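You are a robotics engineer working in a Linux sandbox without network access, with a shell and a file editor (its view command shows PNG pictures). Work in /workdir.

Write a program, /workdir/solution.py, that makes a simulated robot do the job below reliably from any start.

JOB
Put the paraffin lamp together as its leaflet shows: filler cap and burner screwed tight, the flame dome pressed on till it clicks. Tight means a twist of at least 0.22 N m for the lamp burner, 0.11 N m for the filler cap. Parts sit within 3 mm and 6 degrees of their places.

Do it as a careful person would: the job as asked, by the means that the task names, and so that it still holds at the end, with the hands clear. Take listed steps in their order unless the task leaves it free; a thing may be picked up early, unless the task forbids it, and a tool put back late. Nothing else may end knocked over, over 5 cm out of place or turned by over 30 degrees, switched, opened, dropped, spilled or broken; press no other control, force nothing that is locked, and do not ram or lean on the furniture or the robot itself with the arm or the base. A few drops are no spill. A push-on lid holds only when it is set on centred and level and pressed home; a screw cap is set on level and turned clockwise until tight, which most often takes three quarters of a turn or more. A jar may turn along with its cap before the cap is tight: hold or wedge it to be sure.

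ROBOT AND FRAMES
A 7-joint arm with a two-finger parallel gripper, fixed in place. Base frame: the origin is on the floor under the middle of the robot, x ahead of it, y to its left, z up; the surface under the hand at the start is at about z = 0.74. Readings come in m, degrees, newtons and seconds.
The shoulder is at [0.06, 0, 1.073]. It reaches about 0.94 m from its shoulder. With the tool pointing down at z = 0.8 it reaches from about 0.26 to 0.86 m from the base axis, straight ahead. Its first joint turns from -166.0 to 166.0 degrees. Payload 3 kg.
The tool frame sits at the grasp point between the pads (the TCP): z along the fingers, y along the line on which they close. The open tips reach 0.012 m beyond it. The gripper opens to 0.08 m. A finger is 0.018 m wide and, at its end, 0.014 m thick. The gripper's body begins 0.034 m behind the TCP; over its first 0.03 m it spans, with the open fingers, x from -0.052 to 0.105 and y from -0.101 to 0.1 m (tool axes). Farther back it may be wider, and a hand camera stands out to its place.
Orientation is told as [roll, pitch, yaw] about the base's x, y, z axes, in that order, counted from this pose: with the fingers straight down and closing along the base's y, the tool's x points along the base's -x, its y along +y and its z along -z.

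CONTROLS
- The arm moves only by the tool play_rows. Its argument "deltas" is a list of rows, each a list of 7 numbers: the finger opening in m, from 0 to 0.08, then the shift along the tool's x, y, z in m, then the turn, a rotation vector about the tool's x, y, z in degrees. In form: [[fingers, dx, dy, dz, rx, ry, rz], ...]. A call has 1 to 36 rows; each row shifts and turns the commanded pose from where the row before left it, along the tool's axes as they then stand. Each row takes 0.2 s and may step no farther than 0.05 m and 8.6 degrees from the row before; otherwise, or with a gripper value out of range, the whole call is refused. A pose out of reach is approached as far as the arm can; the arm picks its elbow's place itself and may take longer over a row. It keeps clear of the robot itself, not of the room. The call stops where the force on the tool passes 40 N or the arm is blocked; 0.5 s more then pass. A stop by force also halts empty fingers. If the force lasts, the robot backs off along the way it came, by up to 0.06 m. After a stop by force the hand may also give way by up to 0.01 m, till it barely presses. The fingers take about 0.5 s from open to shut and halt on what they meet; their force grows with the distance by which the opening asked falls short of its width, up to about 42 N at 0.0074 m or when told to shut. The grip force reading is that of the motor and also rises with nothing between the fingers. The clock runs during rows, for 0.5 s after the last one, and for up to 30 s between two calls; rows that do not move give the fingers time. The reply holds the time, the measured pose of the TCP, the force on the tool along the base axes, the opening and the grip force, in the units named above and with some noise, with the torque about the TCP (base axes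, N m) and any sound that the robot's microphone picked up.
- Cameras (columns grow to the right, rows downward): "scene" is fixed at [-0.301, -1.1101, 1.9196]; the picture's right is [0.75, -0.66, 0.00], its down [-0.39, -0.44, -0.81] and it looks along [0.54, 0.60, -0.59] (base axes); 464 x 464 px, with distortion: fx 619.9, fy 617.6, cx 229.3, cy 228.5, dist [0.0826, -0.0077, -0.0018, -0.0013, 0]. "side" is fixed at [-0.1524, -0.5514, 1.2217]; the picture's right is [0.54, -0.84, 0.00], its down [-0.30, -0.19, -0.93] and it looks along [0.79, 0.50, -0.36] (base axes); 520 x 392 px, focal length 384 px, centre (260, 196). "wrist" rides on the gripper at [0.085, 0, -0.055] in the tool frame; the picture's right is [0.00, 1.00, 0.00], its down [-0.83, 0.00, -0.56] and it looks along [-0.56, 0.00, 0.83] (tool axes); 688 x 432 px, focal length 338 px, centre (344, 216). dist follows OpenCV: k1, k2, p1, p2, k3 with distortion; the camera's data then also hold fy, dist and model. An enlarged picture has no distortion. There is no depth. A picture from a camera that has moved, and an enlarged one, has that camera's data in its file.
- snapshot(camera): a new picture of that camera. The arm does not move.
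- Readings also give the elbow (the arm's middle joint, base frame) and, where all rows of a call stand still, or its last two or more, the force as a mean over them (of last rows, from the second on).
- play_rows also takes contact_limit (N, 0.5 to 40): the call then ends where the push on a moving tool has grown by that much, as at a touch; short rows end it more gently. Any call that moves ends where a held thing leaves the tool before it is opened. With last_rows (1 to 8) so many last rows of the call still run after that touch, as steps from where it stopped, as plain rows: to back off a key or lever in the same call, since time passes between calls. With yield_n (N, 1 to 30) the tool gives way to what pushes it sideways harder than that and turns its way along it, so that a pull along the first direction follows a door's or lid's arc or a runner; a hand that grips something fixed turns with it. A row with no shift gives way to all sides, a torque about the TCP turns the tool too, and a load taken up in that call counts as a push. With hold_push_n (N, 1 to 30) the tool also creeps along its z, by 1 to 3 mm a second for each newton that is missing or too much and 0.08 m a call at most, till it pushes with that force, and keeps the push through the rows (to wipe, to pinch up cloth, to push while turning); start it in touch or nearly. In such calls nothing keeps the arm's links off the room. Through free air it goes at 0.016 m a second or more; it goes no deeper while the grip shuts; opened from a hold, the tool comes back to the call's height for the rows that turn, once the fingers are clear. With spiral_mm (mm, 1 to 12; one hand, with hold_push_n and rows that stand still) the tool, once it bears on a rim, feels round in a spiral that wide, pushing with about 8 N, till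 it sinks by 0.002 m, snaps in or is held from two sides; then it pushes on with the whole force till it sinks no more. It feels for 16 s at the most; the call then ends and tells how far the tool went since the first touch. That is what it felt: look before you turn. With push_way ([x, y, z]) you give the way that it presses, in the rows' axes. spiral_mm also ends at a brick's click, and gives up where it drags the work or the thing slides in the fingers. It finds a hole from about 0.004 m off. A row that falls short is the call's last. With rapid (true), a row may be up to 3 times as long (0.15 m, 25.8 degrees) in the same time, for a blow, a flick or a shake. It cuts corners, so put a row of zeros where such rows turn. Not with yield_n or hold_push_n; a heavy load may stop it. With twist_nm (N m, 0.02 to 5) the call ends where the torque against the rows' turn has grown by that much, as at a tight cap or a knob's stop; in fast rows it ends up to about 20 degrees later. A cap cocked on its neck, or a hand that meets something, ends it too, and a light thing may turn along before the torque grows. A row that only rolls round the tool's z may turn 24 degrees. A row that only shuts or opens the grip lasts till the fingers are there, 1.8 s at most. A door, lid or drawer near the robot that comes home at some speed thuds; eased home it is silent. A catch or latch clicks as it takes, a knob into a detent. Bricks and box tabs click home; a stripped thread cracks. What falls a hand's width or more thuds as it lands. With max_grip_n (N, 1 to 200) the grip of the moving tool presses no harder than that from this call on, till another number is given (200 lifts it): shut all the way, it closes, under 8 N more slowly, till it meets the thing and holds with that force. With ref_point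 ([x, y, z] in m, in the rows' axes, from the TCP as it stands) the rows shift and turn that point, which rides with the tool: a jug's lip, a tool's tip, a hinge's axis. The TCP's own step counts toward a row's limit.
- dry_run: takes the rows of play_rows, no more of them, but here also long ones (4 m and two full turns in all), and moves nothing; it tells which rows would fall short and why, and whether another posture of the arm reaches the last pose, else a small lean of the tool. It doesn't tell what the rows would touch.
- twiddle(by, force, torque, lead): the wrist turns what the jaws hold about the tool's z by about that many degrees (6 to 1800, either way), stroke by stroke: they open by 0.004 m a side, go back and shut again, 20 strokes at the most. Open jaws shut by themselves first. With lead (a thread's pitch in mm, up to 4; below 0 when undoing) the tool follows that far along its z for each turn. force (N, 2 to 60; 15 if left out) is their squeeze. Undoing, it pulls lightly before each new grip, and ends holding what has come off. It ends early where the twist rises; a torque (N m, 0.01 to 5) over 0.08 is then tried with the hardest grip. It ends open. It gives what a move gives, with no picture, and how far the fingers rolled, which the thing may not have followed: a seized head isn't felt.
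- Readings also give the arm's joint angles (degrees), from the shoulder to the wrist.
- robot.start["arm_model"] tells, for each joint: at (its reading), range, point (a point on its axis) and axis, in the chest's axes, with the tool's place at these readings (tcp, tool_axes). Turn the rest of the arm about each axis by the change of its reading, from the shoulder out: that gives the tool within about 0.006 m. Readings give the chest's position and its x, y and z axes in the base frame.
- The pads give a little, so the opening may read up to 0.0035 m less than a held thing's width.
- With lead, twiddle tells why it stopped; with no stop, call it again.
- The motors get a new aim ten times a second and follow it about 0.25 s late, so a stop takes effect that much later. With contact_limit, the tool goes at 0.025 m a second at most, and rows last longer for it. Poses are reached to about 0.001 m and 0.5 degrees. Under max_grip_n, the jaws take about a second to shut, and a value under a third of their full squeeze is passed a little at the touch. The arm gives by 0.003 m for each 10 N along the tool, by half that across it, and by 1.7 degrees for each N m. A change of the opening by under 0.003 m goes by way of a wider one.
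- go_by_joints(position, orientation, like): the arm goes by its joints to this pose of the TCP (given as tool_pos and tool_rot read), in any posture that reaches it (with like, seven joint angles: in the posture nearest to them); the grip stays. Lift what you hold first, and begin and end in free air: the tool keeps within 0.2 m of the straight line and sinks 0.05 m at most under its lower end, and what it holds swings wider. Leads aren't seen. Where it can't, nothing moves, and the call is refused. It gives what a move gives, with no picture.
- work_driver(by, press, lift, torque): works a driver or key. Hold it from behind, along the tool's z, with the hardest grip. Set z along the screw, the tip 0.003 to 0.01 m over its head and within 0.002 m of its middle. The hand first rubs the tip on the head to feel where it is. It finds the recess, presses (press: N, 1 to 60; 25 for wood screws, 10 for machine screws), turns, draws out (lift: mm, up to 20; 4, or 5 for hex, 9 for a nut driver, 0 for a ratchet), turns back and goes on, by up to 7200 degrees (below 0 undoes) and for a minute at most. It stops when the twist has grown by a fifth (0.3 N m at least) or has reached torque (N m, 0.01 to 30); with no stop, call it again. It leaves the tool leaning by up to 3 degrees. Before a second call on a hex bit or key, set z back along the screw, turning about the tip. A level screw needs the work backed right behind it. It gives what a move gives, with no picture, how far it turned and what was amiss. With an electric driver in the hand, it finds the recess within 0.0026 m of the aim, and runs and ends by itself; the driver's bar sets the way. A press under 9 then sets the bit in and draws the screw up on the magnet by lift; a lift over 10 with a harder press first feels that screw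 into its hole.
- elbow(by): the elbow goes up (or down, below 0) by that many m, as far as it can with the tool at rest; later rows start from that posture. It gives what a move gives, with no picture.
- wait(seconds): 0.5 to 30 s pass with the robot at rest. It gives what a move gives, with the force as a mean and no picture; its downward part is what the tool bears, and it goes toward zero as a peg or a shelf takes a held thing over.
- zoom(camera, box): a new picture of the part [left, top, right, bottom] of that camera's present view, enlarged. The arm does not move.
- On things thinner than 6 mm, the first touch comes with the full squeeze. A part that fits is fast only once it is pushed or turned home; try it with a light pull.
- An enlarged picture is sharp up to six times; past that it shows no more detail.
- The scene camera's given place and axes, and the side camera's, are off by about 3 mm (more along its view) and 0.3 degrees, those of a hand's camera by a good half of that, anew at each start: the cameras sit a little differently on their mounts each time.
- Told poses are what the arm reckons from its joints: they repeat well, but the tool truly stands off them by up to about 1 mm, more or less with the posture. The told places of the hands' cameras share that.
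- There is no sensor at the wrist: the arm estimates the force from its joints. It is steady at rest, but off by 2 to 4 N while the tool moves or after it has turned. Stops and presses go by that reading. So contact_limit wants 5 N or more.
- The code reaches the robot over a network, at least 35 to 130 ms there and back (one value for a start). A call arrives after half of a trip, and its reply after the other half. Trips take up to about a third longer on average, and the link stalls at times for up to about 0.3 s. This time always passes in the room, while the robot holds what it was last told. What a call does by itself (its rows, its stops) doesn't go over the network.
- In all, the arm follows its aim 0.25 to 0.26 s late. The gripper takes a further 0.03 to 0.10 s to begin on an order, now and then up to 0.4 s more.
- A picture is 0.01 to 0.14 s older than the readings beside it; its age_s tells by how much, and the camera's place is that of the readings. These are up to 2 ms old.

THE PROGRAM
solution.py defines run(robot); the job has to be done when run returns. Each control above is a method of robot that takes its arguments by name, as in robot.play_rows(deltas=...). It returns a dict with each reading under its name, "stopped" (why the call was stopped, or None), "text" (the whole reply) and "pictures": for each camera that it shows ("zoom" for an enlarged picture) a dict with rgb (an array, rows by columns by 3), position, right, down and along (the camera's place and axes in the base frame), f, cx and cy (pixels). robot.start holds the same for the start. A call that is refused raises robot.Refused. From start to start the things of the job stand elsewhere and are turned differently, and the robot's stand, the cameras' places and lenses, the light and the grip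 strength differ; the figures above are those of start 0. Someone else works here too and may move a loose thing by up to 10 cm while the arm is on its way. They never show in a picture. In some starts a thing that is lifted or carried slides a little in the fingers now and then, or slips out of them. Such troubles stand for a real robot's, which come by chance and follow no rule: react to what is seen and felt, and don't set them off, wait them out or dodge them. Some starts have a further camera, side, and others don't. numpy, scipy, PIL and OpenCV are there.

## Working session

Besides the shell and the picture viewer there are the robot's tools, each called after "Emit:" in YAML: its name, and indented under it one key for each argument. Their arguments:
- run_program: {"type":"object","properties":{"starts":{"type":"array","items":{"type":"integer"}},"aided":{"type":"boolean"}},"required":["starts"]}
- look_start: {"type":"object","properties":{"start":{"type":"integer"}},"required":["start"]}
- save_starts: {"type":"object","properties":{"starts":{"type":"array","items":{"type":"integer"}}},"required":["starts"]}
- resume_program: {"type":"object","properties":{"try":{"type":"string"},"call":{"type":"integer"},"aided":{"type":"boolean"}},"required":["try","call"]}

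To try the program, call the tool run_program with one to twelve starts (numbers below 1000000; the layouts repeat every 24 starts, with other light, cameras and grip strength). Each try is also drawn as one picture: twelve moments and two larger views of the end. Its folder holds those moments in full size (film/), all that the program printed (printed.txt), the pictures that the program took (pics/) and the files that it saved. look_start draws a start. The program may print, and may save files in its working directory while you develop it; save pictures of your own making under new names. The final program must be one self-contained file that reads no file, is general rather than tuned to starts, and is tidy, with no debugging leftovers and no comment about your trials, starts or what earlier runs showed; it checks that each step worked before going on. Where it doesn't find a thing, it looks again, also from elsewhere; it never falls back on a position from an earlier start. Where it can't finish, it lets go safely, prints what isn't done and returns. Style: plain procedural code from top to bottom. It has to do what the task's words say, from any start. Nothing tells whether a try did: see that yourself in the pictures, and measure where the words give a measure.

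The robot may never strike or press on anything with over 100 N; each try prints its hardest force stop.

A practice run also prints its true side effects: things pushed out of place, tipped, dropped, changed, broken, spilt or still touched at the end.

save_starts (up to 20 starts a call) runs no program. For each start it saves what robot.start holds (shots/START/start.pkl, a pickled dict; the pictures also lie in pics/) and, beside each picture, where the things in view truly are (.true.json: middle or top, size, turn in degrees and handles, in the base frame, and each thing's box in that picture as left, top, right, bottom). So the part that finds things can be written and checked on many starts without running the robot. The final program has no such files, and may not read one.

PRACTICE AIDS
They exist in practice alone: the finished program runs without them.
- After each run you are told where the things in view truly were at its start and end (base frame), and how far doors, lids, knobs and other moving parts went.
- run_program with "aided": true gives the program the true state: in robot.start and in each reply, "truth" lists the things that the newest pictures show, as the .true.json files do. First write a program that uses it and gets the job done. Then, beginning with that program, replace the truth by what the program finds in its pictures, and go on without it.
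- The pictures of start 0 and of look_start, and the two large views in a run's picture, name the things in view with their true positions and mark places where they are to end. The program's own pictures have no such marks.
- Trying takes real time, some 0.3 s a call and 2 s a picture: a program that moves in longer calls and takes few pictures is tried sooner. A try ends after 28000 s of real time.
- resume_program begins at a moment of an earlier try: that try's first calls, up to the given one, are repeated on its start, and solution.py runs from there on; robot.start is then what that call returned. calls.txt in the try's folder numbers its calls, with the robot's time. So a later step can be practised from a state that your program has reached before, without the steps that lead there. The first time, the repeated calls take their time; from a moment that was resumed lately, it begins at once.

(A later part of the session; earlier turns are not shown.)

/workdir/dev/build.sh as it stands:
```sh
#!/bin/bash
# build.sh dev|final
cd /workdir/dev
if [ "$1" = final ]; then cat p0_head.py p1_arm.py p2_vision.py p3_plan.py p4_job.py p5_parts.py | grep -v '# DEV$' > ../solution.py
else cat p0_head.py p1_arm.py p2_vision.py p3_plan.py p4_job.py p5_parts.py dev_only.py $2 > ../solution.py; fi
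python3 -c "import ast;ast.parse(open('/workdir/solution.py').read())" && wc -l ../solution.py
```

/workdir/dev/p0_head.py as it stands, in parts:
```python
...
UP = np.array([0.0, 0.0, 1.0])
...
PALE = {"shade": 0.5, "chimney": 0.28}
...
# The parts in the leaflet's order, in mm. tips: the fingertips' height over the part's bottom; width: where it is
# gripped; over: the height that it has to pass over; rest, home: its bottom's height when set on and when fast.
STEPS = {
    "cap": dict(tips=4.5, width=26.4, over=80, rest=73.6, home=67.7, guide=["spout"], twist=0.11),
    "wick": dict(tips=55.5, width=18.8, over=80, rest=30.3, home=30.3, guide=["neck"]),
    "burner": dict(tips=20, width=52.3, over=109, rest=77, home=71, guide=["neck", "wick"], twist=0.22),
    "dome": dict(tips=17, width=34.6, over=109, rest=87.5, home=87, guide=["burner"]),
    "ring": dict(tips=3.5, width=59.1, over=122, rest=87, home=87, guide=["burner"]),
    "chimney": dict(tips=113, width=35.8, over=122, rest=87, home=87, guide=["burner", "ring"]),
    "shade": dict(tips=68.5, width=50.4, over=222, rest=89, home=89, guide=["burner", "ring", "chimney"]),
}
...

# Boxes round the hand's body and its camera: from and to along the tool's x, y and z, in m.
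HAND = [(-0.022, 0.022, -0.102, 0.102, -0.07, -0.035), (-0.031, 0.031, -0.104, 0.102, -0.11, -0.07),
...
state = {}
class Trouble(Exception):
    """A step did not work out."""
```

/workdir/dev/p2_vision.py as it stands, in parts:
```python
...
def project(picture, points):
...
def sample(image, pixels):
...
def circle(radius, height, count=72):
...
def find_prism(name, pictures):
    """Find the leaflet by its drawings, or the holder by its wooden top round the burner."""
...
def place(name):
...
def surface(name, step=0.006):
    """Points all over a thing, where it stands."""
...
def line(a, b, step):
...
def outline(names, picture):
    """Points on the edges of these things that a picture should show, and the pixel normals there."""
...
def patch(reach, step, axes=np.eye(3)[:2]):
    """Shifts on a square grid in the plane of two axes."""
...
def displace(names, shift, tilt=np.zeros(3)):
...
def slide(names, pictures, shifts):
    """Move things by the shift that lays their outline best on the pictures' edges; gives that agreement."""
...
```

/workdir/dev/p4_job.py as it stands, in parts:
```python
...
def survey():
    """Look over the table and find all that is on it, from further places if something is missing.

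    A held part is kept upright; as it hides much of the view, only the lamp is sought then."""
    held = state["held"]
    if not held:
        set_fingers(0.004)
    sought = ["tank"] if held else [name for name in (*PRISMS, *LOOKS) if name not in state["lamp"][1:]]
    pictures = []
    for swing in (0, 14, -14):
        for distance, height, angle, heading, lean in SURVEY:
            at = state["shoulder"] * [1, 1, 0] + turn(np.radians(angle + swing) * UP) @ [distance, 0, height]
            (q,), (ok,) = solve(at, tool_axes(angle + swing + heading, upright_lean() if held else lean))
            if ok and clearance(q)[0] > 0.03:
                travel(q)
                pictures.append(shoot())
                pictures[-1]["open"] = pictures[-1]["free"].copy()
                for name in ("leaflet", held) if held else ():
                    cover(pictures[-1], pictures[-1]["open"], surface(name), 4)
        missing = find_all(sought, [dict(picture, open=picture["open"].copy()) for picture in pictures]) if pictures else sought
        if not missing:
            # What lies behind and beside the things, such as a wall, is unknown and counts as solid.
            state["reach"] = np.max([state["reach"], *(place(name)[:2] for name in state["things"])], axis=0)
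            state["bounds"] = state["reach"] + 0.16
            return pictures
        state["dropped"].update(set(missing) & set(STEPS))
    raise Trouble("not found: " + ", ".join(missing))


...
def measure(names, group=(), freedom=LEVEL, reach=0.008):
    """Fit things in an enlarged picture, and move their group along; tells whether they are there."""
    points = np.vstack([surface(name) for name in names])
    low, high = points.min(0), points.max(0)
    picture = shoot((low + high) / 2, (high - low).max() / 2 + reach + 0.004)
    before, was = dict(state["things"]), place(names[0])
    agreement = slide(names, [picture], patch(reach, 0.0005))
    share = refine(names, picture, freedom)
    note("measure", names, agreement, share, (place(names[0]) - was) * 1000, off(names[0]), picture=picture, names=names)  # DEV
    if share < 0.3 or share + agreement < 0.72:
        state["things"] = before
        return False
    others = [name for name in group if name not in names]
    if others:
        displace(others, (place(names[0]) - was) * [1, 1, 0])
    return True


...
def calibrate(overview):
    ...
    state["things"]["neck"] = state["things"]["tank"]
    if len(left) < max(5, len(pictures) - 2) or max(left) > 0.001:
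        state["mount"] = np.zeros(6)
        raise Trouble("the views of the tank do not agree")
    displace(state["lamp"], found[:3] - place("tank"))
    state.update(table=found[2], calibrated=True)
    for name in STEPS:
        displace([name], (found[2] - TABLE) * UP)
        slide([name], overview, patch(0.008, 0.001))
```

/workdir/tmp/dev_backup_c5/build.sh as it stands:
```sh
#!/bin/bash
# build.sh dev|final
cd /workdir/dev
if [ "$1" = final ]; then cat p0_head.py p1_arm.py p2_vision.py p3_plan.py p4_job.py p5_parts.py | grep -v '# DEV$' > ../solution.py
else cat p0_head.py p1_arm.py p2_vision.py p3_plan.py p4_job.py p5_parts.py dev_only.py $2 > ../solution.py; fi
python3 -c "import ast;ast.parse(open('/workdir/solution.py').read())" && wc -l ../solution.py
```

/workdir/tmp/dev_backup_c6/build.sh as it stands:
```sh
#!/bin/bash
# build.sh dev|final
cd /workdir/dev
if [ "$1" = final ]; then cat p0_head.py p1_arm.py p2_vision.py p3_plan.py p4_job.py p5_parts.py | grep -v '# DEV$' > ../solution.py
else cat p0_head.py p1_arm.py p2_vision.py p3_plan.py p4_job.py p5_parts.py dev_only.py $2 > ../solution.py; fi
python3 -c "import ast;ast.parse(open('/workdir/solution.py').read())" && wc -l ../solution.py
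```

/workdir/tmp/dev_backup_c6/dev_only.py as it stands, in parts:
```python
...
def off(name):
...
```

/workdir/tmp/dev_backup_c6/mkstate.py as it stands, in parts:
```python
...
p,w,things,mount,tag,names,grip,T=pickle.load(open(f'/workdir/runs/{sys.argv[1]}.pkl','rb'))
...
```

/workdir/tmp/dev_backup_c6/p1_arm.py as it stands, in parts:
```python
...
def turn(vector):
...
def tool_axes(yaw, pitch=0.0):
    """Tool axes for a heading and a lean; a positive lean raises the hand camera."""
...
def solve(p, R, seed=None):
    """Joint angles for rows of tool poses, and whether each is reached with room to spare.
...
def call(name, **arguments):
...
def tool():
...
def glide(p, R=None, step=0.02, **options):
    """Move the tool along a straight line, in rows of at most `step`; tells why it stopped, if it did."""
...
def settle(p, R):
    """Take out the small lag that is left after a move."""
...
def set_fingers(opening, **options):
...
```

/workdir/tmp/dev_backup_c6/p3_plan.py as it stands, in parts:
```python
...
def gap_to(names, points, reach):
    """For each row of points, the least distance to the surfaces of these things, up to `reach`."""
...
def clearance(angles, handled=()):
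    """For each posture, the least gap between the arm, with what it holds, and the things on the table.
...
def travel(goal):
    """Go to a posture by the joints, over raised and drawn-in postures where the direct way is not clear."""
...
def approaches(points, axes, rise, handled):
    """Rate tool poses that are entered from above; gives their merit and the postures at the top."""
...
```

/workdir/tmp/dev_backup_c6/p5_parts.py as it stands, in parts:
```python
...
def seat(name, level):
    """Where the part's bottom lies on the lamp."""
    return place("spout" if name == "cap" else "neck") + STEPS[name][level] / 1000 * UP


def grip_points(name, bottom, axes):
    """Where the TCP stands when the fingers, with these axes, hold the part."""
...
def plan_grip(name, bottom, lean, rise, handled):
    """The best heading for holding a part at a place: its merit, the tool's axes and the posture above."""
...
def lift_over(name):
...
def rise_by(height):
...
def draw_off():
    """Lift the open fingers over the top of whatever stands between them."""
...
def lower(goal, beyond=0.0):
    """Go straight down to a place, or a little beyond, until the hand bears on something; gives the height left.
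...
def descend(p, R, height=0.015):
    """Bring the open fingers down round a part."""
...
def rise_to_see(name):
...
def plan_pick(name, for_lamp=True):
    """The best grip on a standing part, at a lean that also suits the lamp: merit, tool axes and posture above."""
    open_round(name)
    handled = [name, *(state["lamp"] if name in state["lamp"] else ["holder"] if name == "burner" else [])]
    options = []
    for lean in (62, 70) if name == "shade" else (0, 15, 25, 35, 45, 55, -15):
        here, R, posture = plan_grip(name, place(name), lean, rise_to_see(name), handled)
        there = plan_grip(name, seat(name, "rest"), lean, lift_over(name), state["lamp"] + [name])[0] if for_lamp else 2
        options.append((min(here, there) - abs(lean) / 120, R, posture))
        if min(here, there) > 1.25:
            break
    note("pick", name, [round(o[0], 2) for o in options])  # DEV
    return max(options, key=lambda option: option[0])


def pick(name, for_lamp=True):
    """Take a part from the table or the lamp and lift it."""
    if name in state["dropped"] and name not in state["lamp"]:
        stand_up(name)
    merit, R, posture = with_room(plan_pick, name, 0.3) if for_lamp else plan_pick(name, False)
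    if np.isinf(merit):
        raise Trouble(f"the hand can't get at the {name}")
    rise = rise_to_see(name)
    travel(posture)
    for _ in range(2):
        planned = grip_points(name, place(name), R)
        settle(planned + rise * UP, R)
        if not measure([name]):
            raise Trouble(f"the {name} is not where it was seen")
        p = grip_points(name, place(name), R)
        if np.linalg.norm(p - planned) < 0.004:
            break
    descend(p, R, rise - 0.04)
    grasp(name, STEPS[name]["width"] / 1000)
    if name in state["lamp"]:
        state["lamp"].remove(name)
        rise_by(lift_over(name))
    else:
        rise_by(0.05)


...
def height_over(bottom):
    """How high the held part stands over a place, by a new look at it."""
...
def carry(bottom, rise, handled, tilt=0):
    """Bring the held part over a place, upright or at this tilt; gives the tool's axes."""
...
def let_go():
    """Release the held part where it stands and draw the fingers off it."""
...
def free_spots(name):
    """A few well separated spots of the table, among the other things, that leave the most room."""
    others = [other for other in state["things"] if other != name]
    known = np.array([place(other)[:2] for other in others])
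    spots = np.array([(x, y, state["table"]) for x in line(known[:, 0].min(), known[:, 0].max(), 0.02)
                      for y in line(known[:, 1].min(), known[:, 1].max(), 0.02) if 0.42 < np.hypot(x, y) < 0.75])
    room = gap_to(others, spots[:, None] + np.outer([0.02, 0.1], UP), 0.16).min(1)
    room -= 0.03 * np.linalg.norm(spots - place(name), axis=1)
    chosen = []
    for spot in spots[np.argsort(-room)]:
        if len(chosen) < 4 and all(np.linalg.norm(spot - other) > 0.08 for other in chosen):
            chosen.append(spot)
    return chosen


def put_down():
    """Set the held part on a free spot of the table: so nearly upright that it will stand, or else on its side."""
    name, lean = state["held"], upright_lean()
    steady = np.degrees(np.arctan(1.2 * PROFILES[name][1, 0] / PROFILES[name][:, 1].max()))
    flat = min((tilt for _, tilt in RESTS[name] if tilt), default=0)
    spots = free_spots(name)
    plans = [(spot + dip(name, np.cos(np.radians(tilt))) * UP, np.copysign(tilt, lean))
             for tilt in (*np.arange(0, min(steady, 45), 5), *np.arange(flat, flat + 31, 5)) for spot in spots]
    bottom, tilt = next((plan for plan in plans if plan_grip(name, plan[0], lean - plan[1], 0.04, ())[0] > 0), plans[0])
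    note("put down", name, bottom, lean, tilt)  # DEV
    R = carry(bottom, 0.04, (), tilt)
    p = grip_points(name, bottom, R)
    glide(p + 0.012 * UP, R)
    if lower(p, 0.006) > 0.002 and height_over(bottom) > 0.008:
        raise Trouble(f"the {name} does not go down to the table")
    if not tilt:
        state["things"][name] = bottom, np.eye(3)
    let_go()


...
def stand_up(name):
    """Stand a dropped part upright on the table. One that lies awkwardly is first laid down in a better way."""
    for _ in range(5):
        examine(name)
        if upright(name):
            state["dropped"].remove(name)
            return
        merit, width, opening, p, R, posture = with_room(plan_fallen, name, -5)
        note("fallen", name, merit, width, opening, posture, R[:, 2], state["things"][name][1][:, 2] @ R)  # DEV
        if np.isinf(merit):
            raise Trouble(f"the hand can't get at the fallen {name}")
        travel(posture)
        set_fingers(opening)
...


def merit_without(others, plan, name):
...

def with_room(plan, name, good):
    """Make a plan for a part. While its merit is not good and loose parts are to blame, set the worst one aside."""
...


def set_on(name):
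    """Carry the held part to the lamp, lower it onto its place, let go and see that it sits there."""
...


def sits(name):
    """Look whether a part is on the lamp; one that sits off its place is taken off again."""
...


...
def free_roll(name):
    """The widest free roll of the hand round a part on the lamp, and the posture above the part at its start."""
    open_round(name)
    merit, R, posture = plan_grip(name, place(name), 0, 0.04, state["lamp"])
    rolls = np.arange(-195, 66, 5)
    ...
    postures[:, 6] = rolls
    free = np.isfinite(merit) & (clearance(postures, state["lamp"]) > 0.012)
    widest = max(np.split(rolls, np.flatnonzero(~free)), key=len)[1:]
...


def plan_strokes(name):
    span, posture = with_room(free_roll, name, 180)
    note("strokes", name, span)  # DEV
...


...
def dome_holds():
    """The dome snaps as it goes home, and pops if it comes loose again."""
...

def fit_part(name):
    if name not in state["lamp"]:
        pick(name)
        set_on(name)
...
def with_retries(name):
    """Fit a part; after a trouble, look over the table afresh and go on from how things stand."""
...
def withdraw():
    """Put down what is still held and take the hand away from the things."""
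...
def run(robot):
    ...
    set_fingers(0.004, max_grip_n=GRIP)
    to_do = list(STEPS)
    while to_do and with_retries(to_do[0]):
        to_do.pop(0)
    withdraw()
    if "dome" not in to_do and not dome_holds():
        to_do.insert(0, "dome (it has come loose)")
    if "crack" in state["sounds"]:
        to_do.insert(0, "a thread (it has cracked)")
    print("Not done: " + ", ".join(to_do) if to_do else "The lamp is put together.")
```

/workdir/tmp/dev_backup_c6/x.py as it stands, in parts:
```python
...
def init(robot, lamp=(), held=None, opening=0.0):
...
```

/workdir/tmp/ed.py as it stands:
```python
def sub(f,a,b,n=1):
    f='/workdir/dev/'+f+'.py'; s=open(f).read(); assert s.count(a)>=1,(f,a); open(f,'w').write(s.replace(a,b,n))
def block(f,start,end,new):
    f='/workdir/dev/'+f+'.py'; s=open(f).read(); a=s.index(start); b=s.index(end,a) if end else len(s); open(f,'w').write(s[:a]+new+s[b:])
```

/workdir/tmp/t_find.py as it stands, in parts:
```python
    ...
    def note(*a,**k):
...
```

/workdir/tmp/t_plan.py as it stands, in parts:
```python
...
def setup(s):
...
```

View /workdir/tmp/o.png

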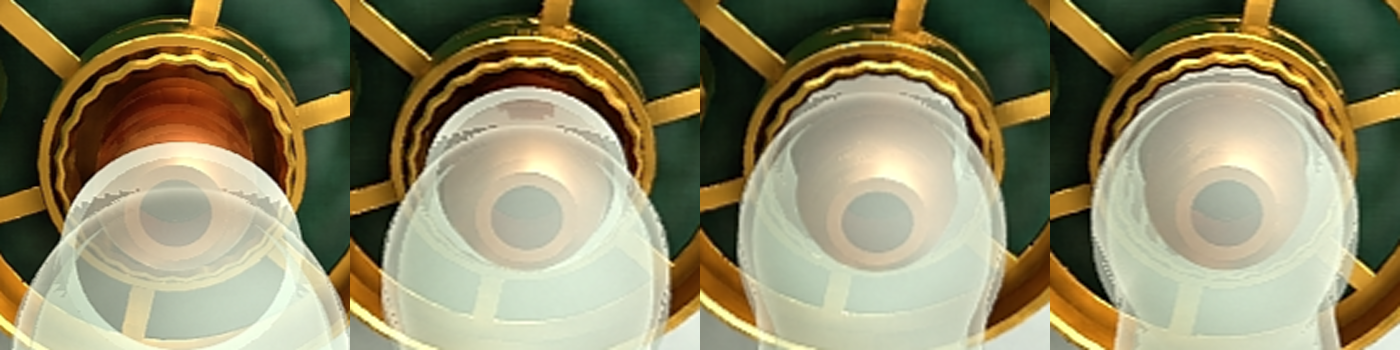

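```bash
cd /workdir/tmp; python3 - <<'E'
from ed import *
sub('p5_parts','''    return place("spout" if name == "cap" else "neck") + STEPS[name][level] / 1000 * UP
''','''    return place(STEPS[name]["guide"][0]) * [1, 1, 0] + (state["table"] + STEPS[name][level] / 1000) * UP
''')
sub('p0_head','''guide=["burner", "ring", "chimney"]''','''guide=["ring", "burner", "chimney"]''')
sub('p0_head','''rest, home: its bottom's height when set on and when fast.''','''rest, home: its bottom's height when set on and when fast;
# guide: what it is aimed by, first the piece that takes it.''')
block('p5_parts','def set_on(name):','def sits(name):','''def goes_down(name, p):
    return lower(p, 0.005) < 0.002 or height_over(seat(name, "rest")) < 0.002


def lower_onto(name, feel):
    """Aim the held part at its place and lower it, feeling round if asked to; where it catches, lift it again."""
    step = STEPS[name]
    R = carry(seat(name, "rest"), lift_over(name), state["lamp"])
    if not measure(step["guide"], state["lamp"]):
        survey()
        R = carry(seat(name, "rest"), lift_over(name), state["lamp"])
        if not measure(step["guide"], state["lamp"]):
            raise Trouble("the lamp is not where it was seen")
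    p = grip_points(name, seat(name, "rest"), R)
    entry = p + ((step["over"] - step["rest"]) / 1000 + 0.003) * UP
    glide(entry, R)
    settle(entry, R)
    if entry[2] - p[2] > 0.02 and lower(p + 0.018 * UP) < 0.002:
        settle(tool()[0] * UP + p * [1, 1, 0], R)
    down = goes_down(name, p)
    if feel and not down:
        call("play_rows", deltas=[[0] * 7] * 5, hold_push_n=8, spiral_mm=2, push_way=(-UP @ R).tolist())
        note("spiral", state["reading"]["stopped"], (tool()[0] - p) * 1000)  # DEV
        rise_by(0.002)
        down = goes_down(name, tool()[0] * [1, 1, 0] + p[2] * UP)
    if not down:
        note("CAUGHT", name)  # DEV
        rise_by(p[2] + lift_over(name) - tool()[0][2])
    return down


def set_on(name):
    """Set the held part on the lamp, let go and see that it sits there."""
    if not (lower_onto(name, feel=False) or lower_onto(name, feel=True)):
        raise Trouble(f"the {name} does not go down to its place")
    note("set", name, (place(name) - seat(name, "rest")) * 1000, off(name))  # DEV
    let_go()
    if not sits(name):
        raise Trouble(f"the {name} is not on the lamp")


''')
sub('p5_parts','''def fit_part(name):
    if name not in state["lamp"]:
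''','''def steps_from(name):
    return list(STEPS)[list(STEPS).index(name):]


def fit_part(name):
    """Do one step of the leaflet. When it is done again, the later parts come off first."""
    for later in steps_from(name)[:0:-1]:
        if later in state["lamp"]:
            pick(later, for_lamp=False)
            put_down()
    if name not in state["lamp"]:
''')
block('p5_parts','''    to_do = list(STEPS)
''','''    if "crack" in''','''    to_do = list(STEPS)
    for _ in range(2 * len(STEPS)):
        if to_do and with_retries(to_do[0]):
            to_do.pop(0)
        else:
            break
        if "dome" not in to_do and not dome_holds():
            print("the dome has come loose")
            to_do = steps_from("dome")
    withdraw()
    if not to_do and not dome_holds():
        to_do = ["dome"]
''')
sub('p4_job','''    if share < 0.3 or share + agreement < 0.72:
''','''    glare = sample(picture["smooth"].min(2), project(picture, surface(names[0]))[None]) > 248
    if min(share / 0.3, (share + agreement) / 0.72) < 1 - min(glare.mean(), 0.8) * (names[0] in PALE):
''')
sub('p4_job','''    """Fit things in an enlarged picture, and move their group along; tells whether they are there."""''','''    """Fit things in an enlarged picture, and move their group along; tells whether they are there.

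    A pale thing in glaring light need not show all of its outline."""''')
E
cd ..; cat dev/x_lib.py dev/mkstate.py; tail -3 runs/051_start368/log.txt | cut -c1-150; tail -3 runs/051_start368/calls.txt; grep -n "seat(" dev/p*.py | grep -v "^dev/p5_parts.py.*def " | cut -c1-150 | grep -v '"rest"), lift' | head -30
```

```text
def init(robot, lamp=(), held=None, opening=0.0):
    start = robot.start
    model = {key: np.array(value, float) for key, value in start["arm_model"].items()}
    chest = np.array(start["chest position"])
    state.update(robot=robot, reading=start, model=model, chest=chest, shoulder=chest + model["point"][0], opening=opening,
                 table=THINGS['neck'][0][2], mount=MOUNT, things=dict(THINGS), lamp=["tank", "neck", "spout", *lamp], held=held, sounds="", grip=GRIP0,
                 reach=np.zeros(2), bounds=np.full(2, np.inf), calibrated=True, aside=[], lost=None, dropped=set(), width=start["width"], first_fit=None)
    state["first view"] = call('snapshot',camera='wrist')["pictures"]["wrist"], tool()
    state["reach"] = np.max([place(name)[:2] for name in state["things"]], axis=0); state["bounds"] = state["reach"] + 0.16
def show(tag=''):
    r = state['reading']; print(tag, r['clock'], np.round(np.array(r['tool_pos']) * 1000, 1), r['width'], r['finger_force'], r['force'], r['wrist_torque'], r.get('heard') or '', r['stopped'] or '')
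import pickle,numpy as np,sys
p,w,things,mount,tag,names,grip,T=pickle.load(open(f'/workdir/runs/{sys.argv[1]}.pkl','rb'))
s='THINGS={'+','.join('%r:(np.array(%r),np.array(%r))'%(k,v[0].round(6).tolist(),v[1].round(6).tolist()) for k,v in things.items())+'}\n'
grip=grip or (np.zeros(3),np.eye(3))
s+='MOUNT=np.array(%r)\nGRIP0=(np.array(%r),np.array(%r))\n'%(mount.tolist(),grip[0].tolist(),grip[1].tolist())
open('/workdir/dev/x_state.py','w').write(s)
451 t662 measure (shade) 0.754 0.507 [0.97 -0.468 0] err[1.  0.6] fit50
451 t662 placed shade [0.97 -0.468 0] (233 -12)
452 t664 travel 0.015 [0.047 0.047] (0 97 0)
452 663.7 s play_rows
453 665.7 s go_by_joints
454 667.6 s go_by_joints
dev/p5_parts.py:94:        there = plan_grip(name, seat(name, "rest"), lean, lift_over(name), state["lamp"] + [name])[0] if for_lamp else 2
dev/p5_parts.py:290:    return lower(p, 0.005) < 0.002 or height_over(seat(name, "rest")) < 0.002
dev/p5_parts.py:302:    p = grip_points(name, seat(name, "rest"), R)
dev/p5_parts.py:324:    note("set", name, (place(name) - seat(name, "rest")) * 1000, off(name))  # DEV
dev/p5_parts.py:332:    state["things"][name] = seat(name, "rest"), np.eye(3)
dev/p5_parts.py:337:    miss = np.linalg.norm(place(name) - seat(name, "rest"))
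dev/p5_parts.py:338:    note("placed", name, (place(name) - seat(name, "rest")) * 1000, yaw_on_tank(name))  # DEV
dev/p5_parts.py:364:    postures = np.tile(solve(grip_points(name, seat(name, "home"), R), R, posture)[0], (len(rolls), 1))
dev/p5_parts.py:384:    height = np.clip(place(name)[2] - LEAD * degrees / 360, seat(name, "home")[2], seat(name, "rest")[2])
dev/p5_parts.py:390:    return 360 * (place(name)[2] - seat(name, "home")[2]) / LEAD
dev/p5_parts.py:518:        top = place("dome") * [1, 1, 0] + (seat("dome", "home")[2] + PROFILES["dome"][:, 1].max() + 0.012) * UP
dev/p5_parts.py:577:    if lost and np.linalg.norm((place(lost) - seat(lost, "rest"))[:2]) < 0.02:
```

```bash
cd /workdir/tmp; python3 - <<'E'
from ed import *
sub('p5_parts','''    if not to_do and not dome_holds():
        to_do = ["dome"]
''','''    if "dome" not in to_do and not dome_holds():
        to_do.insert(0, "dome")
''')
E
cd ..; python3 dev/mkstate.py 051_start368/fit50; cat > dev/x1.py <<'E'
def run(robot):
    init(robot, list(STEPS), None, 0.066)
    state["sounds"] = "snappop"
    for name in steps_from("dome"):
        print(name, with_retries(name), state["sounds"])
    withdraw()
E
cat dev/x_state.py dev/x_lib.py dev/x1.py > dev/x.py; dev/build.sh dev x.py
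```

```text
1586 ../solution.py
```

Emit:
resume_program:
  try: "051_start368"
  call: 454
  aided: true

```text
start 368: the program ran to its end; ended at 1068 s after 296 calls; force stops 0; side effects: none; picture: runs/052_start368/film.png
truly, at the start (base frame, m): lamp tank middle [0.572, -0.002, 0.78], turned -9.0 degrees; wick tube middle [0.501, -0.399, 0.78], turned 6.0 degrees; shade ring middle [0.794, 0.076, 0.746], turned -92.0 degrees; lamp chimney middle [0.629, 0.167, 0.807], turned 17.0 degrees; lamp shade middle [0.693, 0.383, 0.782], turned -109.0 degrees; filler cap middle [0.721, -0.048, 0.749], turned 76.0 degrees; lamp burner middle [0.436, -0.234, 0.799], turned -96.0 degrees; flame dome middle [0.521, 0.136, 0.757], turned -138.0 degrees; wooden wick holder middle [0.44, -0.194, 0.768], turned -96.0 degrees
truly, at the end (base frame, m): lamp tank middle [0.572, -0.002, 0.78], turned -12.0 degrees; wick tube middle [0.572, -0.002, 0.809], turned 43.0 degrees; shade ring middle [0.573, -0.003, 0.833], turned -2.0 degrees; lamp chimney middle [0.573, -0.001, 0.894], turned -13.0 degrees; lamp shade middle [0.573, -0.002, 0.871], turned -109.0 degrees; filler cap middle [0.626, -0.013, 0.816], turned 73.0 degrees; lamp burner middle [0.572, -0.002, 0.826], turned -84.0 degrees; flame dome middle [0.572, -0.002, 0.844], turned -168.0 degrees
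dome True snappopsnap
ring: the fingers missed the ring
ring True snappopsnap
chimney True snappopsnap
shade True snappopsnap
```

```bash
cd /workdir; grep -n -E "grip ring|put down|pressed|HEARD|TROUBLE|placed|measure \(ring|inhand ring" runs/052_start368/log.txt | cut -c1-150; grep -h "grip ring" runs/0{37,39,51}*/log.txt | awk '{printf "%s ",$5}'
```

```text
7:21 t692 put down shade [0.556 -0.344 0.738] 62.4 0
17:54 t730 put down chimney [0.747 -0.02 0.738] 0.283 0
23:73 t751 measure (ring) 0.745 0.705 [-0.231 0.267 0] err[0.2 0.7] fit07
25:81 t760 grip ring 0.0595 23.7
26:82 t760 inhand ring 0.838 1 [0.519 0.518 -0.264] [-0.081 -0.219 0] fit08
27:83 t762 put down ring [0.537 -0.23 0.758] -0.0807 -20
29:91 t783 inhand ring 0.794 1 [0.04 -1.16 -1.03] [0.098 0.06 -0] fit09
32:103 t800 HEARD snap play_rows
34:104 t803 pressed [0.8 -0.5 1.5] (-6.7 -1.3 13.6) snappopsnap
37:114 t822 measure (ring) 0.46 0.366 [-5.4 8 0] err[-3.9  8.4] fit10
38:119 t825 measure (ring) 0.446 0.386 [0.5 0.092 0] err[-3.4  8.5] fit11
40:130 t837 grip ring 0 3.2
41:130 t837 TROUBLE the fingers missed the ring
62:167 t906 put down shade [0.592 -0.34 0.738] 62.3 0
68:186 t937 measure (ring) 0.774 0.493 [-1.4 -1 0] err[0.6 0. ] fit15
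70:197 t948 grip ring 0.0598 23.8
71:198 t948 inhand ring 0.776 1 [0.951 0.117 -0.837] [0.206 -0.229 0.056] fit16
73:205 t957 inhand ring 0.802 1 [0.2 -0.2 -1.3] [-0.068 0.004 -0.018] fit17
78:216 t970 measure (ring) 0.718 0.52 [0.117 -0.822 0] err[-0.4 -0. ] fit19
79:216 t970 placed ring [0.117 -0.822 0] (10 -12)
93:253 t1011 placed chimney [-0.313 0.478 0] (0 -12)
102:279 t1038 measure (ring burner chimney) 0.772 0.608 [0.133 0.23 0] err[0.3 0.7] fit28
107:294 t1064 placed shade [0.632 -0.001 0] (263 -12)
0.0596 0.0597 0.0597 0.059 0.0595 0.0599 0.0596 0.059 0.0589 0.0595 0.0589 0.0598 0.0594 0.0594 0.0596 0.0598 0.0598 
```

```bash
cd /workdir/tmp; python3 - <<'E'
from ed import *
sub('p4_job','''            state["reach"] = np.max([state["reach"], *(place(name)[:2] for name in state["things"])], axis=0)
            state["bounds"] = state["reach"] + 0.16
''','''            state["seen"] += [place(name)[:2] for name in state["things"]]
            state["bounds"] = np.max(state["seen"], axis=0) + 0.16
''')
sub('p5_parts','reach=np.zeros(2), bounds','seen=[], bounds')
sub('p5_parts','''    known = np.array([place(other)[:2] for other in others])
    spots = np.array([(x, y, state["table"]) for x in line(known[:, 0].min(), known[:, 0].max(), 0.02)
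                      for y in line(known[:, 1].min(), known[:, 1].max(), 0.02) if 0.42 < np.hypot(x, y) < 0.75])
''','''    xs, ys = (line(values.min(), values.max(), 0.02) for values in np.transpose(state["seen"]))
    spots = np.array([(x, y, state["table"]) for x in xs for y in ys if 0.42 < np.hypot(x, y) < 0.75])
''')
sub('p5_parts','''    """A few well separated spots of the table, among the other things, that leave the most room."""''','''    """A few well separated spots with the most room, on the part of the table where things have stood."""''')
sub('p5_parts','''    if not tilt:
        state["things"][name] = bottom, np.eye(3)
''','''    if tilt:
        state["dropped"].add(name)
    else:
        state["things"][name] = bottom, np.eye(3)
''')
E
cd ..; sed -i 's/reach=np.zeros(2)/seen=[]/; s/state\["reach"\] = np.max(\[place(name)\[:2\] for name in state\["things"\]\], axis=0); state\["bounds"\] = state\["reach"\] + 0.16/state["seen"] = [place(name)[:2] for name in state["things"]] + [np.array([.5,.3])]; state["bounds"] = np.max(state["seen"], axis=0) + 0.16/' dev/x_lib.py; grep -n '"reach"' dev/*.py | grep -v "^dev/x.py"; cat > tmp/t_rand.py <<'E'
# random layouts by mixing: how often is a pick / turn infeasible?
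from t_plan import *
import t_plan, multiprocessing as mp
def open_round(name,width=None): state['opening']=STEPS[name]['width']/1000+(.009 if name=='ring' else .016)
t_plan.open_round=open_round
if sys.argv[1]=='stats':
  for s in range(12):
    setup(s); T=state['things']; inv=T['leaflet']
    print(s,' '.join(f"{n[:4]} {T[n][0][0]:.2f},{T[n][0][1]:+.2f}" for n in ('tank','leaflet','holder','cap','wick','dome','ring','chimney','shade')))
E
cd tmp; python3 t_rand.py stats
```

```text
0 tank 0.83,+0.10 leaf 0.93,-0.39 hold 0.52,-0.27 cap 0.67,-0.47 wick 0.69,-0.20 dome 0.67,-0.13 ring 0.56,-0.03 chim 0.91,-0.10 shad 0.60,+0.31
1 tank 0.66,-0.14 leaf 0.99,-0.35 hold 0.62,-0.34 cap 0.80,-0.04 wick 0.77,-0.27 dome 0.83,-0.15 ring 0.65,+0.03 chim 0.76,-0.37 shad 0.69,+0.23
2 tank 0.67,-0.04 leaf 0.90,-0.34 hold 0.53,-0.29 cap 0.66,-0.28 wick 0.64,-0.20 dome 0.31,-0.27 ring 0.58,+0.13 chim 0.46,-0.06 shad 0.71,+0.42
3 tank 0.62,-0.14 leaf 0.90,-0.46 hold 0.47,-0.38 cap 0.71,-0.39 wick 0.68,-0.29 dome 0.79,-0.06 ring 0.57,+0.10 chim 0.73,+0.03 shad 0.70,+0.30
4 tank 0.72,-0.30 leaf 0.93,-0.50 hold 0.49,-0.41 cap 0.66,-0.51 wick 0.75,-0.51 dome 0.83,-0.13 ring 0.49,-0.13 chim 0.68,-0.17 shad 0.80,+0.06
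5 tank 0.67,+0.03 leaf 0.95,-0.13 hold 0.68,-0.24 cap 0.60,-0.09 wick 0.57,-0.26 dome 0.53,-0.10 ring 0.47,+0.14 chim 0.69,+0.18 shad 0.74,+0.39
6 tank 0.62,-0.02 leaf 1.06,-0.18 hold 0.68,-0.31 cap 0.59,-0.17 wick 0.77,-0.35 dome 0.92,-0.06 ring 0.58,+0.23 chim 0.89,+0.03 shad 0.77,+0.21
7 tank 0.53,-0.10 leaf 0.99,-0.36 hold 0.70,-0.38 cap 0.41,-0.28 wick 0.49,-0.52 dome 0.84,-0.35 ring 0.74,-0.14 chim 0.78,+0.05 shad 0.65,+0.12
8 tank 0.57,-0.00 leaf 0.76,-0.35 hold 0.44,-0.19 cap 0.72,-0.05 wick 0.50,-0.40 dome 0.52,+0.14 ring 0.79,+0.08 chim 0.63,+0.17 shad 0.69,+0.38
9 tank 0.76,-0.20 leaf 1.04,-0.36 hold 0.66,-0.39 cap 0.85,-0.03 wick 0.78,-0.52 dome 0.61,-0.19 ring 0.48,-0.08 chim 0.79,+0.01 shad 0.83,+0.15
10 tank 0.68,-0.15 leaf 0.95,-0.37 hold 0.56,-0.40 cap 0.81,-0.44 wick 0.67,-0.45 dome 0.52,-0.11 ring 0.57,+0.07 chim 0.90,+0.03 shad 0.62,+0.29
11 tank 0.78,-0.01 leaf 1.05,-0.39 hold 0.64,-0.36 cap 0.76,-0.15 wick 0.69,-0.16 dome 0.89,-0.20 ring 0.54,-0.06 chim 0.73,+0.19 shad 0.78,+0.32
```

```bash
cd /workdir/tmp; cat > t_rand.py <<'E'
from t_plan import *
import t_plan, multiprocessing as mp
def open_round(name,width=None): state['opening']=STEPS[name]['width']/1000+(.009 if name=='ring' else .016)
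t_plan.open_round=open_round
BOX={'tank':(.52,.84,-.32,.12),'cap':(.4,.9,-.53,0),'wick':(.45,.85,-.53,-.12),'dome':(.31,.93,-.38,.16),'ring':(.45,.82,-.16,.25),'chimney':(.45,.92,-.4,.2),'shade':(.58,.85,.04,.43)}
def gen(seed):
    rng=np.random.default_rng(seed); setup(seed%12); T=state['things']; rest={n:T.pop(n) for n in (*BOX,'neck','spout')}
    for n,(a,b,c,d) in BOX.items():
        while 1:
            p=np.array([rng.uniform(a,b),rng.uniform(c,d),.74]); T[n]=p,np.eye(3)
            lf=(p-T['leaflet'][0])@T['leaflet'][1]
            if np.hypot(*p[:2])<(.85 if n=='tank' else .93) and (lf[1]<-.1 or abs(lf[0])>.22) and gap_to([o for o in T if o!=n],surface(n,.012)[None],.1).min()>.03 and np.linalg.norm(p-T['holder'][0])>.06: break
    T['neck']=T['tank']; T['spout']=T['tank'][0]+turn(rng.uniform(0,7)*UP)@[.055,0,0],np.eye(3)
    state['bounds']=np.max([t[0][:2] for t in T.values()],0)+.16
def one(seed):
    gen(seed); T=state['things']; bad=[]
    for name in STEPS:
        loose=[o for o in STEPS if o not in (name,*state['lamp'])]
        m=merit_without(loose,plan_pick,name)
        if m<0: bad.append(f"{name} pick {m:.1f} at {place(name)[:2].round(2)} r{np.hypot(*place(name)[:2]):.2f} gapleaf {gap_to(['leaflet'],surface(name)[None],.3).min():.2f} gaptank {gap_to(['tank'],surface(name)[None],.3).min():.2f} gaphold {gap_to(['holder'],surface(name)[None],.3).min():.2f}")
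        T[name]=seat(name,'rest'),np.eye(3); state['lamp'].append(name)
        if 'twist' in STEPS[name]:
            s=merit_without(loose,free_roll,name)
            if s<100: bad.append(f'{name} roll {s} r{np.hypot(*place(name)[:2]):.3f}')
    return seed,f"tank r{np.hypot(*place('tank')[:2]):.2f} gap {gap_to(['leaflet'],surface('tank')[None],.3).min():.2f}",bad
if __name__=='__main__':
    with mp.Pool(2) as p:
        n=0
        for s,t,bad in p.imap(one,range(int(sys.argv[1]),int(sys.argv[2]))):
            if bad: n+=1; print(s,t,bad,flush=True)
        print('bad',n)
E
export OMP_NUM_THREADS=1; time timeout 560 python3 t_rand.py 0 100
```

```text
6 tank r0.84 gap 0.06 ['cap roll 0 r0.872']
7 tank r0.72 gap 0.21 ['cap pick -inf at [ 0.79 -0.41] r0.89 gapleaf 0.10 gaptank 0.30 gaphold 0.04']
21 tank r0.77 gap 0.11 ['cap pick -inf at [ 0.75 -0.48] r0.90 gapleaf 0.19 gaptank 0.30 gaphold 0.06']
31 tank r0.74 gap 0.08 ['cap pick -inf at [ 0.74 -0.51] r0.90 gapleaf 0.15 gaptank 0.30 gaphold 0.03']
49 tank r0.64 gap 0.19 ['cap pick -inf at [ 0.6 -0.2] r0.63 gapleaf 0.28 gaptank 0.06 gaphold 0.04']
56 tank r0.83 gap 0.05 ['cap pick -inf at [ 0.83 -0.01] r0.83 gapleaf 0.10 gaptank 0.04 gaphold 0.30', 'cap roll 0 r0.889', 'burner roll 0 r0.834']
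64 tank r0.83 gap 0.13 ['cap pick -inf at [ 0.89 -0.2 ] r0.91 gapleaf 0.08 gaptank 0.04 gaphold 0.30', 'cap roll 0 r0.881']
91 tank r0.62 gap 0.29 ['cap pick -inf at [ 0.81 -0.37] r0.89 gapleaf 0.07 gaptank 0.30 gaphold 0.05']
93 tank r0.84 gap 0.04 ['cap pick -inf at [ 0.73 -0.5 ] r0.89 gapleaf 0.21 gaptank 0.30 gaphold 0.04']
94 tank r0.60 gap 0.24 ['shade pick -inf at [0.75 0.1 ] r0.75 gapleaf 0.22 gaptank 0.03 gaphold 0.30']
bad 10
real	6m9.910s
user	11m47.509s
sys	0m1.279s
```

```bash
cd /workdir/tmp; cat > t_rand2.py <<'E'
from t_rand import *
def best_gap(name,tips,leans,rolls=(0,)):
    STEPS[name]['tips']=tips; open_round(name); out=(-1,)
    axes=np.array([tool_axes(y,l)@turn([np.radians(r),0,0]) for y in range(0,360,5) for l in leans for r in rolls]); key=[(y,l,r) for y in range(0,360,5) for l in leans for r in rolls]
    pts=grip_points(name,place(name),axes); hi,ok=solve(pts+.05*UP,axes); lo,ok2=solve(pts,axes,hi); ok&=ok2
    if not ok.any(): return None
    g=np.min([clearance(q[ok],[name]) for q in (lo,(lo+hi)/2,hi)],0); k=np.flatnonzero(ok)[g.argmax()]
    return round(g.max()*1000),key[k]
def one(a):
    seed,name=a; gen(seed)
    if name=='shade':
        for n in list(STEPS)[:-1]: state['things'][n]=seat(n,'rest'),np.eye(3); state['lamp'].append(n)
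        return seed,best_gap(name,68.5,(62,70)),best_gap(name,68.5,(0,15,30,45))
    for o in STEPS:
        if o!=name: del state['things'][o]
    return seed,best_gap(name,4.5,(0,15,25,35,45,55,-15)),best_gap(name,4.5,range(-30,61,5)),best_gap(name,10,range(-30,61,5)),best_gap(name,7,range(-30,61,10),(-15,0,15))
with mp.Pool(2) as p:
    for r in p.imap(one,[(s,'cap') for s in (7,21,31,49,56,64,91,93)]+[(94,'shade')]): print(r)
E
export OMP_NUM_THREADS=1; time python3 t_rand2.py
```

```text
(7, (3, (165, 15, 0)), (3, (165, 20, 0)), (4, (165, 15, 0)), (3, (135, 20, -15)))
(21, (4, (110, 25, 0)), (4, (110, 25, 0)), (6, (165, 20, 0)), (5, (165, 20, 0)))
(31, (3, (165, 25, 0)), (4, (340, -20, 0)), (7, (340, -20, 0)), (4, (340, -20, 0)))
(49, (6, (75, 15, 0)), (12, (75, 5, 0)), (16, (75, 5, 0)), (13, (115, 10, 15)))
(56, (1, (90, 45, 0)), (2, (185, 30, 0)), (2, (150, 15, 0)), (2, (30, 10, 0)))
(64, (2, (155, 25, 0)), (2, (155, 30, 0)), (2, (155, 25, 0)), (2, (150, 20, 15)))
(91, (3, (165, 15, 0)), (3, (315, -25, 0)), (4, (165, 15, 0)), (3, (100, 30, 0)))
(93, (3, (160, 15, 0)), (4, (355, -20, 0)), (4, (355, -25, 0)), (4, (355, -20, 0)))
(94, (14, (295, 62, 0)), (50, (0, 15, 0)))
real	1m1.780s
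user	1m58.481s
sys	0m1.843s
```

```bash
cd /workdir/tmp; python3 - <<'E'
from ed import *
sub('p0_head','''# Boxes round the hand's body''','''# Where the tank and the holder are gripped to slide them: place on them and width in m, step of heading in degrees.
HANDLES = {"tank": ((0, 0, 0.083), 0.033, 15), "holder": ((-0.04, 0, 0.052), 0.07, 180)}

# Boxes round the hand's body''')
block('p5_parts','def with_room(plan, name, good):','def goes_down','''def loose_parts(name):
    return [other for other in STEPS if other not in (name, *state["lamp"], *state["aside"])]


def set_aside(plan, name, merit):
    """If loose parts spoil a plan, put the worst of them elsewhere; tells whether they did."""
    if merit_without(loose_parts(name), plan, name) <= merit + 0.25:
        return False
    loose = sorted(loose_parts(name), key=lambda other: np.linalg.norm(place(other) - place(name)))
    state["aside"].append(max(loose, key=lambda other: merit_without([other], plan, name)))
    pick(state["aside"][-1], for_lamp=False)
    put_down()
    return True


def plan_slide(thing, shift):
    """Move the tank or the holder in thought, with its load; gives the merit, TCP, axes and posture of the grip for it."""
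    (p, R), (handle, width, pace) = state["things"][thing], HANDLES[thing]
    group = state["lamp"] if thing == "tank" else [thing] + ["burner"] * bool(np.linalg.norm(place("burner") - p) < 0.075)
    axes = np.array([R @ tool_axes(yaw, lean) for yaw in range(0, 360, pace) for lean in (0, 15, -15, 30, -30)])
    points = np.tile(p + R @ handle, (len(axes), 1))
    state.update(opening=min(width + 0.016, 0.08), things=dict(state["things"]))
    merit, postures = approaches(points, axes, 0.05, [thing, "neck"])
    displace(group, shift)
    merit = np.minimum(merit, approaches(points + shift, axes, 0.05, [thing, "neck"])[0])
    free = gap_to([other for other in state["things"] if other not in group], surface(thing)[None], 0.02).min() > 0.012
    return merit.max() if free else -np.inf, points[0], axes[merit.argmax()], postures[merit.argmax()]


def slide_away(plan, name, merit):
    """If it helps a plan to slide the tank or the holder by a few centimetres, do so; tells whether it did."""
    before, options = state["things"], []
    for thing in HANDLES.keys() - state["aside"] - ({"tank"} if "burner" in state["lamp"] else set()):
        for shift in circle(0.04, 0, 8):
            if plan_slide(thing, shift)[0] > 0:
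                options.append((merit_without(loose_parts(name), plan, name), thing, shift))
            state["things"] = before
    better, thing, shift = max(options, key=lambda option: option[0], default=(merit, None, None))
    note("slide", name, merit, better, thing, shift, len(options))  # DEV
    if better <= merit + 0.25:
        return False
    _, p, R, posture = plan_slide(thing, shift)
    after, state["things"], opening = state["things"], before, state["opening"]
    travel(posture)
    set_fingers(opening)
    descend(p, R, 0.025)
    state["aside"].append(thing)
    if abs(set_fingers(0.0)["width"] - HANDLES[thing][1]) > 0.004 or glide(p + shift, step=0.003, contact_limit=25):
        raise Trouble(f"the {thing} could not be slid")
    state["things"] = after
    set_fingers(opening)
    draw_off()
    return True


def with_room(plan, name, good, poor):
    """Make a plan for a part, after making room for it if its merit is not good, or even poor."""
    while (best := plan(name))[0] < good:
        if not (set_aside(plan, name, best[0]) or best[0] < poor and slide_away(plan, name, best[0])):
            break
    return best


''')
sub('p5_parts','with_room(plan_pick, name, 0.3)','with_room(plan_pick, name, 0.3, -5)')
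sub('p5_parts','with_room(plan_fallen, name, -5)','with_room(plan_fallen, name, -5, -5)')
sub('p5_parts','''with_room(free_roll, name, 180)''','''with_room(free_roll, name, 180, 90)''')
sub('p5_parts','''plan_grip(name, place(name), 0, 0.04, state["lamp"])''','''plan_grip(name, seat(name, "rest"), 0, 0.04, [name, *state["lamp"]])''')
sub('p5_parts','''(clearance(postures, state["lamp"]) > 0.012)''','''(clearance(postures, [name, *state["lamp"]]) > 0.012)''')
sub('p5_parts','''    if name not in state["lamp"]:
        pick(name)
        set_on(name)
''','''    if name not in state["lamp"]:
        if "twist" in STEPS[name]:
            with_room(free_roll, name, 180, 90)
        pick(name)
        set_on(name)
''')
sub('p4_job','''        slide([name], overview, patch(0.008, 0.001))
''','''        slide([name], overview, patch(0.008, 0.001))
    find_prism("holder", overview)
''')
E
cat > t_rand3.py <<'E'
from t_rand import *
class Done(Exception): pass
def nop(*a,**k): return None
def setf(o,**k): state['opening']=o; return {'width':HANDLES[state['aside'][-1]][1] if state['aside'] and state['aside'][-1] in HANDLES else 0}
def pick_(name,for_lamp=True): state['things'][name]=np.array([2.,2,.74]),np.eye(3)
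for k,v in dict(travel=nop,descend=nop,glide=nop,draw_off=nop,set_fingers=setf,pick=pick_,put_down=nop).items(): setattr(t_plan,k,v)
def one(seed):
    gen(seed); state['aside']=[]; out=[]; t0=time.time(); t_plan.note=lambda *a,**k: out.append(str(a[1:6])) if a[0]=='slide' else None
    if seed==94:
        for n in list(STEPS)[:-1]: state['things'][n]=seat(n,'rest'),np.eye(3); state['lamp'].append(n)
        return seed,with_room(plan_pick,'shade',.3,-5)[0],plan_pick('shade',False)[0]
    a=with_room(free_roll,'cap',180,90)[0]; b=with_room(plan_pick,'cap',.3,-5)[0]; c=free_roll('burner')[0]
    return seed,a,round(b,2),c,state['aside'],out,round(time.time()-t0)
np.set_printoptions(precision=3,suppress=True,legacy='1.25')
with mp.Pool(2) as p:
    for r in p.imap(one,(6,7,21,31,49,56,64,91,93,94)): print(r)
E
export OMP_NUM_THREADS=1; time python3 t_rand3.py
```

```text
(6, 240, 0.5, 240, ['tank'], ["('cap', 0, 240, 'tank', array([-0.028,  0.028,  0.   ]))"], 32)
(7, 240, 0.82, 240, ['chimney', 'holder'], ["('cap', -inf, 0.8180289829359757, 'holder', array([-0.04,  0.  ,  0.  ]))"], 116)
(21, 240, 0.48, 240, ['holder'], ["('cap', -inf, 0.4756172712171056, 'holder', array([-0.028, -0.028,  0.   ]))"], 88)
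(31, 240, 0.51, 240, ['holder'], ["('cap', -inf, 0.5121357446399072, 'holder', array([0.  , 0.04, 0.  ]))"], 100)
(49, 240, 1.22, 240, ['tank'], ["('cap', -inf, 1.2220797744736225, 'tank', array([0.  , 0.04, 0.  ]))"], 126)
(56, 240, -inf, 240, ['tank'], ["('cap', 0, 240, 'tank', array([-0.028,  0.028,  0.   ]))", "('cap', -inf, -inf, 'holder', array([0.04, 0.  , 0.  ]))"], 82)
(64, 240, 0.21, 240, ['tank'], ["('cap', 0, 240, 'tank', array([-0.028,  0.028,  0.   ]))"], 32)
(91, 240, 0.42, 240, ['holder'], ["('cap', -inf, 0.9168540205636123, 'holder', array([-0.04,  0.  ,  0.  ]))"], 53)
(93, 240, 0.79, 240, ['holder'], ["('cap', -inf, 0.7883663073805312, 'holder', array([-0.028,  0.028,  0.   ]))"], 65)
(94, -inf, -inf)
real	6m4.734s
user	11m32.172s
sys	0m2.656s
```

```bash
cd /workdir/tmp; python3 - <<'E'
from ed import *
sub('p5_parts','''    for lean in (62, 70) if name == "shade" else (0, 15, 25, 35, 45, 55, -15):
''','''    for lean in (62, 70) if name == "shade" and (for_lamp or name in state["lamp"]) else (0, 15, 25, 35, 45, 55, -15):
''')
sub('p5_parts','''    if np.isinf(merit):
        raise Trouble(f"the hand can't get at the {name}")
    rise = rise_to_see(name)
''','''    if np.isinf(merit) and for_lamp:
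        pick(name, for_lamp=False)
        put_down()
        raise Trouble(f"the {name} had to be moved for a grip that suits the lamp")
    if np.isinf(merit):
        raise Trouble(f"the hand can't get at the {name}")
    rise = rise_to_see(name)
''')
E
cd ..; grep -n "cal " runs/051_start34/log.txt | cut -c1-80; grep -m1 -n "fit01" runs/051_start34/log.txt | cut -c1-100; sed -n '36,42p' runs/051_start34/calls.txt
```

```text
27:38 t62 cal [0.043 0.079 0.094 0.152 0.098 0.2 0.118 0.274] [-2.9 -0.5 2.1] [0
30:48 t84 measure (cap) 0.575 0.89 [1.4 -0.9 0] err[-1.1 -0.9] fit01
36 59.7 s zoom
37 62.0 s go_by_joints
38 62.1 s zoom
39 64.8 s play_rows
40 73.3 s go_by_joints
41 76.2 s go_by_joints
42 79.1 s go_by_joints
```

```bash
cd /workdir; cat > dev/x.py <<'E'
_calibrate = calibrate
def calibrate(overview):
    _calibrate(overview)
    note('holder after', off('holder'))
    for thing in ('tank', 'holder'):
        plan = lambda name: (-20 * np.linalg.norm(place(thing)[:2]),)
        print(thing, slide_away(plan, 'cap', plan(0)[0]))
        call('snapshot', camera='scene'); note('after slide', thing, off(thing))
E
dev/build.sh dev x.py
```

```text
1634 ../solution.py
```

Emit:
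run_program:
  starts: [24,26]
  aided: true

```text
start 24: the program ran to its end; ended at 713 s after 468 calls; force stops 0; side effects: none; picture: runs/053_start24/film.png
truly, at the start (base frame, m): lamp tank middle [0.835, 0.095, 0.78], turned -95.0 degrees; wick tube middle [0.695, -0.204, 0.78], turned 178.0 degrees; shade ring middle [0.558, -0.034, 0.746], turned -96.0 degrees; lamp chimney middle [0.911, -0.101, 0.807], turned 113.0 degrees; lamp shade middle [0.598, 0.313, 0.782], turned -147.0 degrees; filler cap middle [0.67, -0.47, 0.749], turned 44.0 degrees; lamp burner middle [0.534, -0.3, 0.799], turned -62.0 degrees; flame dome middle [0.67, -0.13, 0.757], turned -54.0 degrees
truly, at the end (base frame, m): lamp tank middle [0.795, 0.094, 0.78], turned -91.0 degrees; wick tube middle [0.796, 0.093, 0.809], turned -164.0 degrees; shade ring middle [0.795, 0.094, 0.833], turned -79.0 degrees; lamp chimney middle [0.794, 0.093, 0.894], turned 123.0 degrees; lamp shade middle [0.796, 0.094, 0.871], turned -177.0 degrees; filler cap middle [0.794, 0.039, 0.816], turned 80.0 degrees; lamp burner middle [0.795, 0.094, 0.826], turned -39.0 degrees; flame dome middle [0.795, 0.094, 0.844], turned -35.0 degrees
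tank True
holder True
ring: the ring is not where it was seen
The lamp is put together.

start 26: the program ran to its end; ended at 801 s after 520 calls; force stops 0; side effects: none; picture: runs/053_start26/film.png
truly, at the start (base frame, m): lamp tank middle [0.665, -0.044, 0.78], turned 171.0 degrees; wick tube middle [0.639, -0.205, 0.78], turned -66.0 degrees; shade ring middle [0.583, 0.127, 0.746], turned 177.0 degrees; lamp chimney middle [0.459, -0.056, 0.807], turned -110.0 degrees; lamp shade middle [0.707, 0.416, 0.782], turned -122.0 degrees; filler cap middle [0.656, -0.279, 0.749], turned -97.0 degrees; lamp burner middle [0.532, -0.329, 0.799], turned -86.0 degrees; flame dome middle [0.313, -0.269, 0.757], turned 51.0 degrees; wooden wick holder middle [0.529, -0.289, 0.768], turned -86.0 degrees
truly, at the end (base frame, m): lamp tank middle [0.63, -0.042, 0.78], turned 178.0 degrees; wick tube middle [0.63, -0.042, 0.809], turned -59.0 degrees; shade ring middle [0.63, -0.043, 0.833], turned 157.0 degrees; lamp chimney middle [0.629, -0.042, 0.894], turned -110.0 degrees; lamp shade middle [0.631, -0.043, 0.871], turned -142.0 degrees; filler cap middle [0.575, -0.04, 0.816], turned -79.0 degrees; lamp burner middle [0.63, -0.042, 0.826], turned -74.0 degrees; flame dome middle [0.63, -0.042, 0.844], turned 91.0 degrees
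tank True
holder True
The lamp is put together.
```

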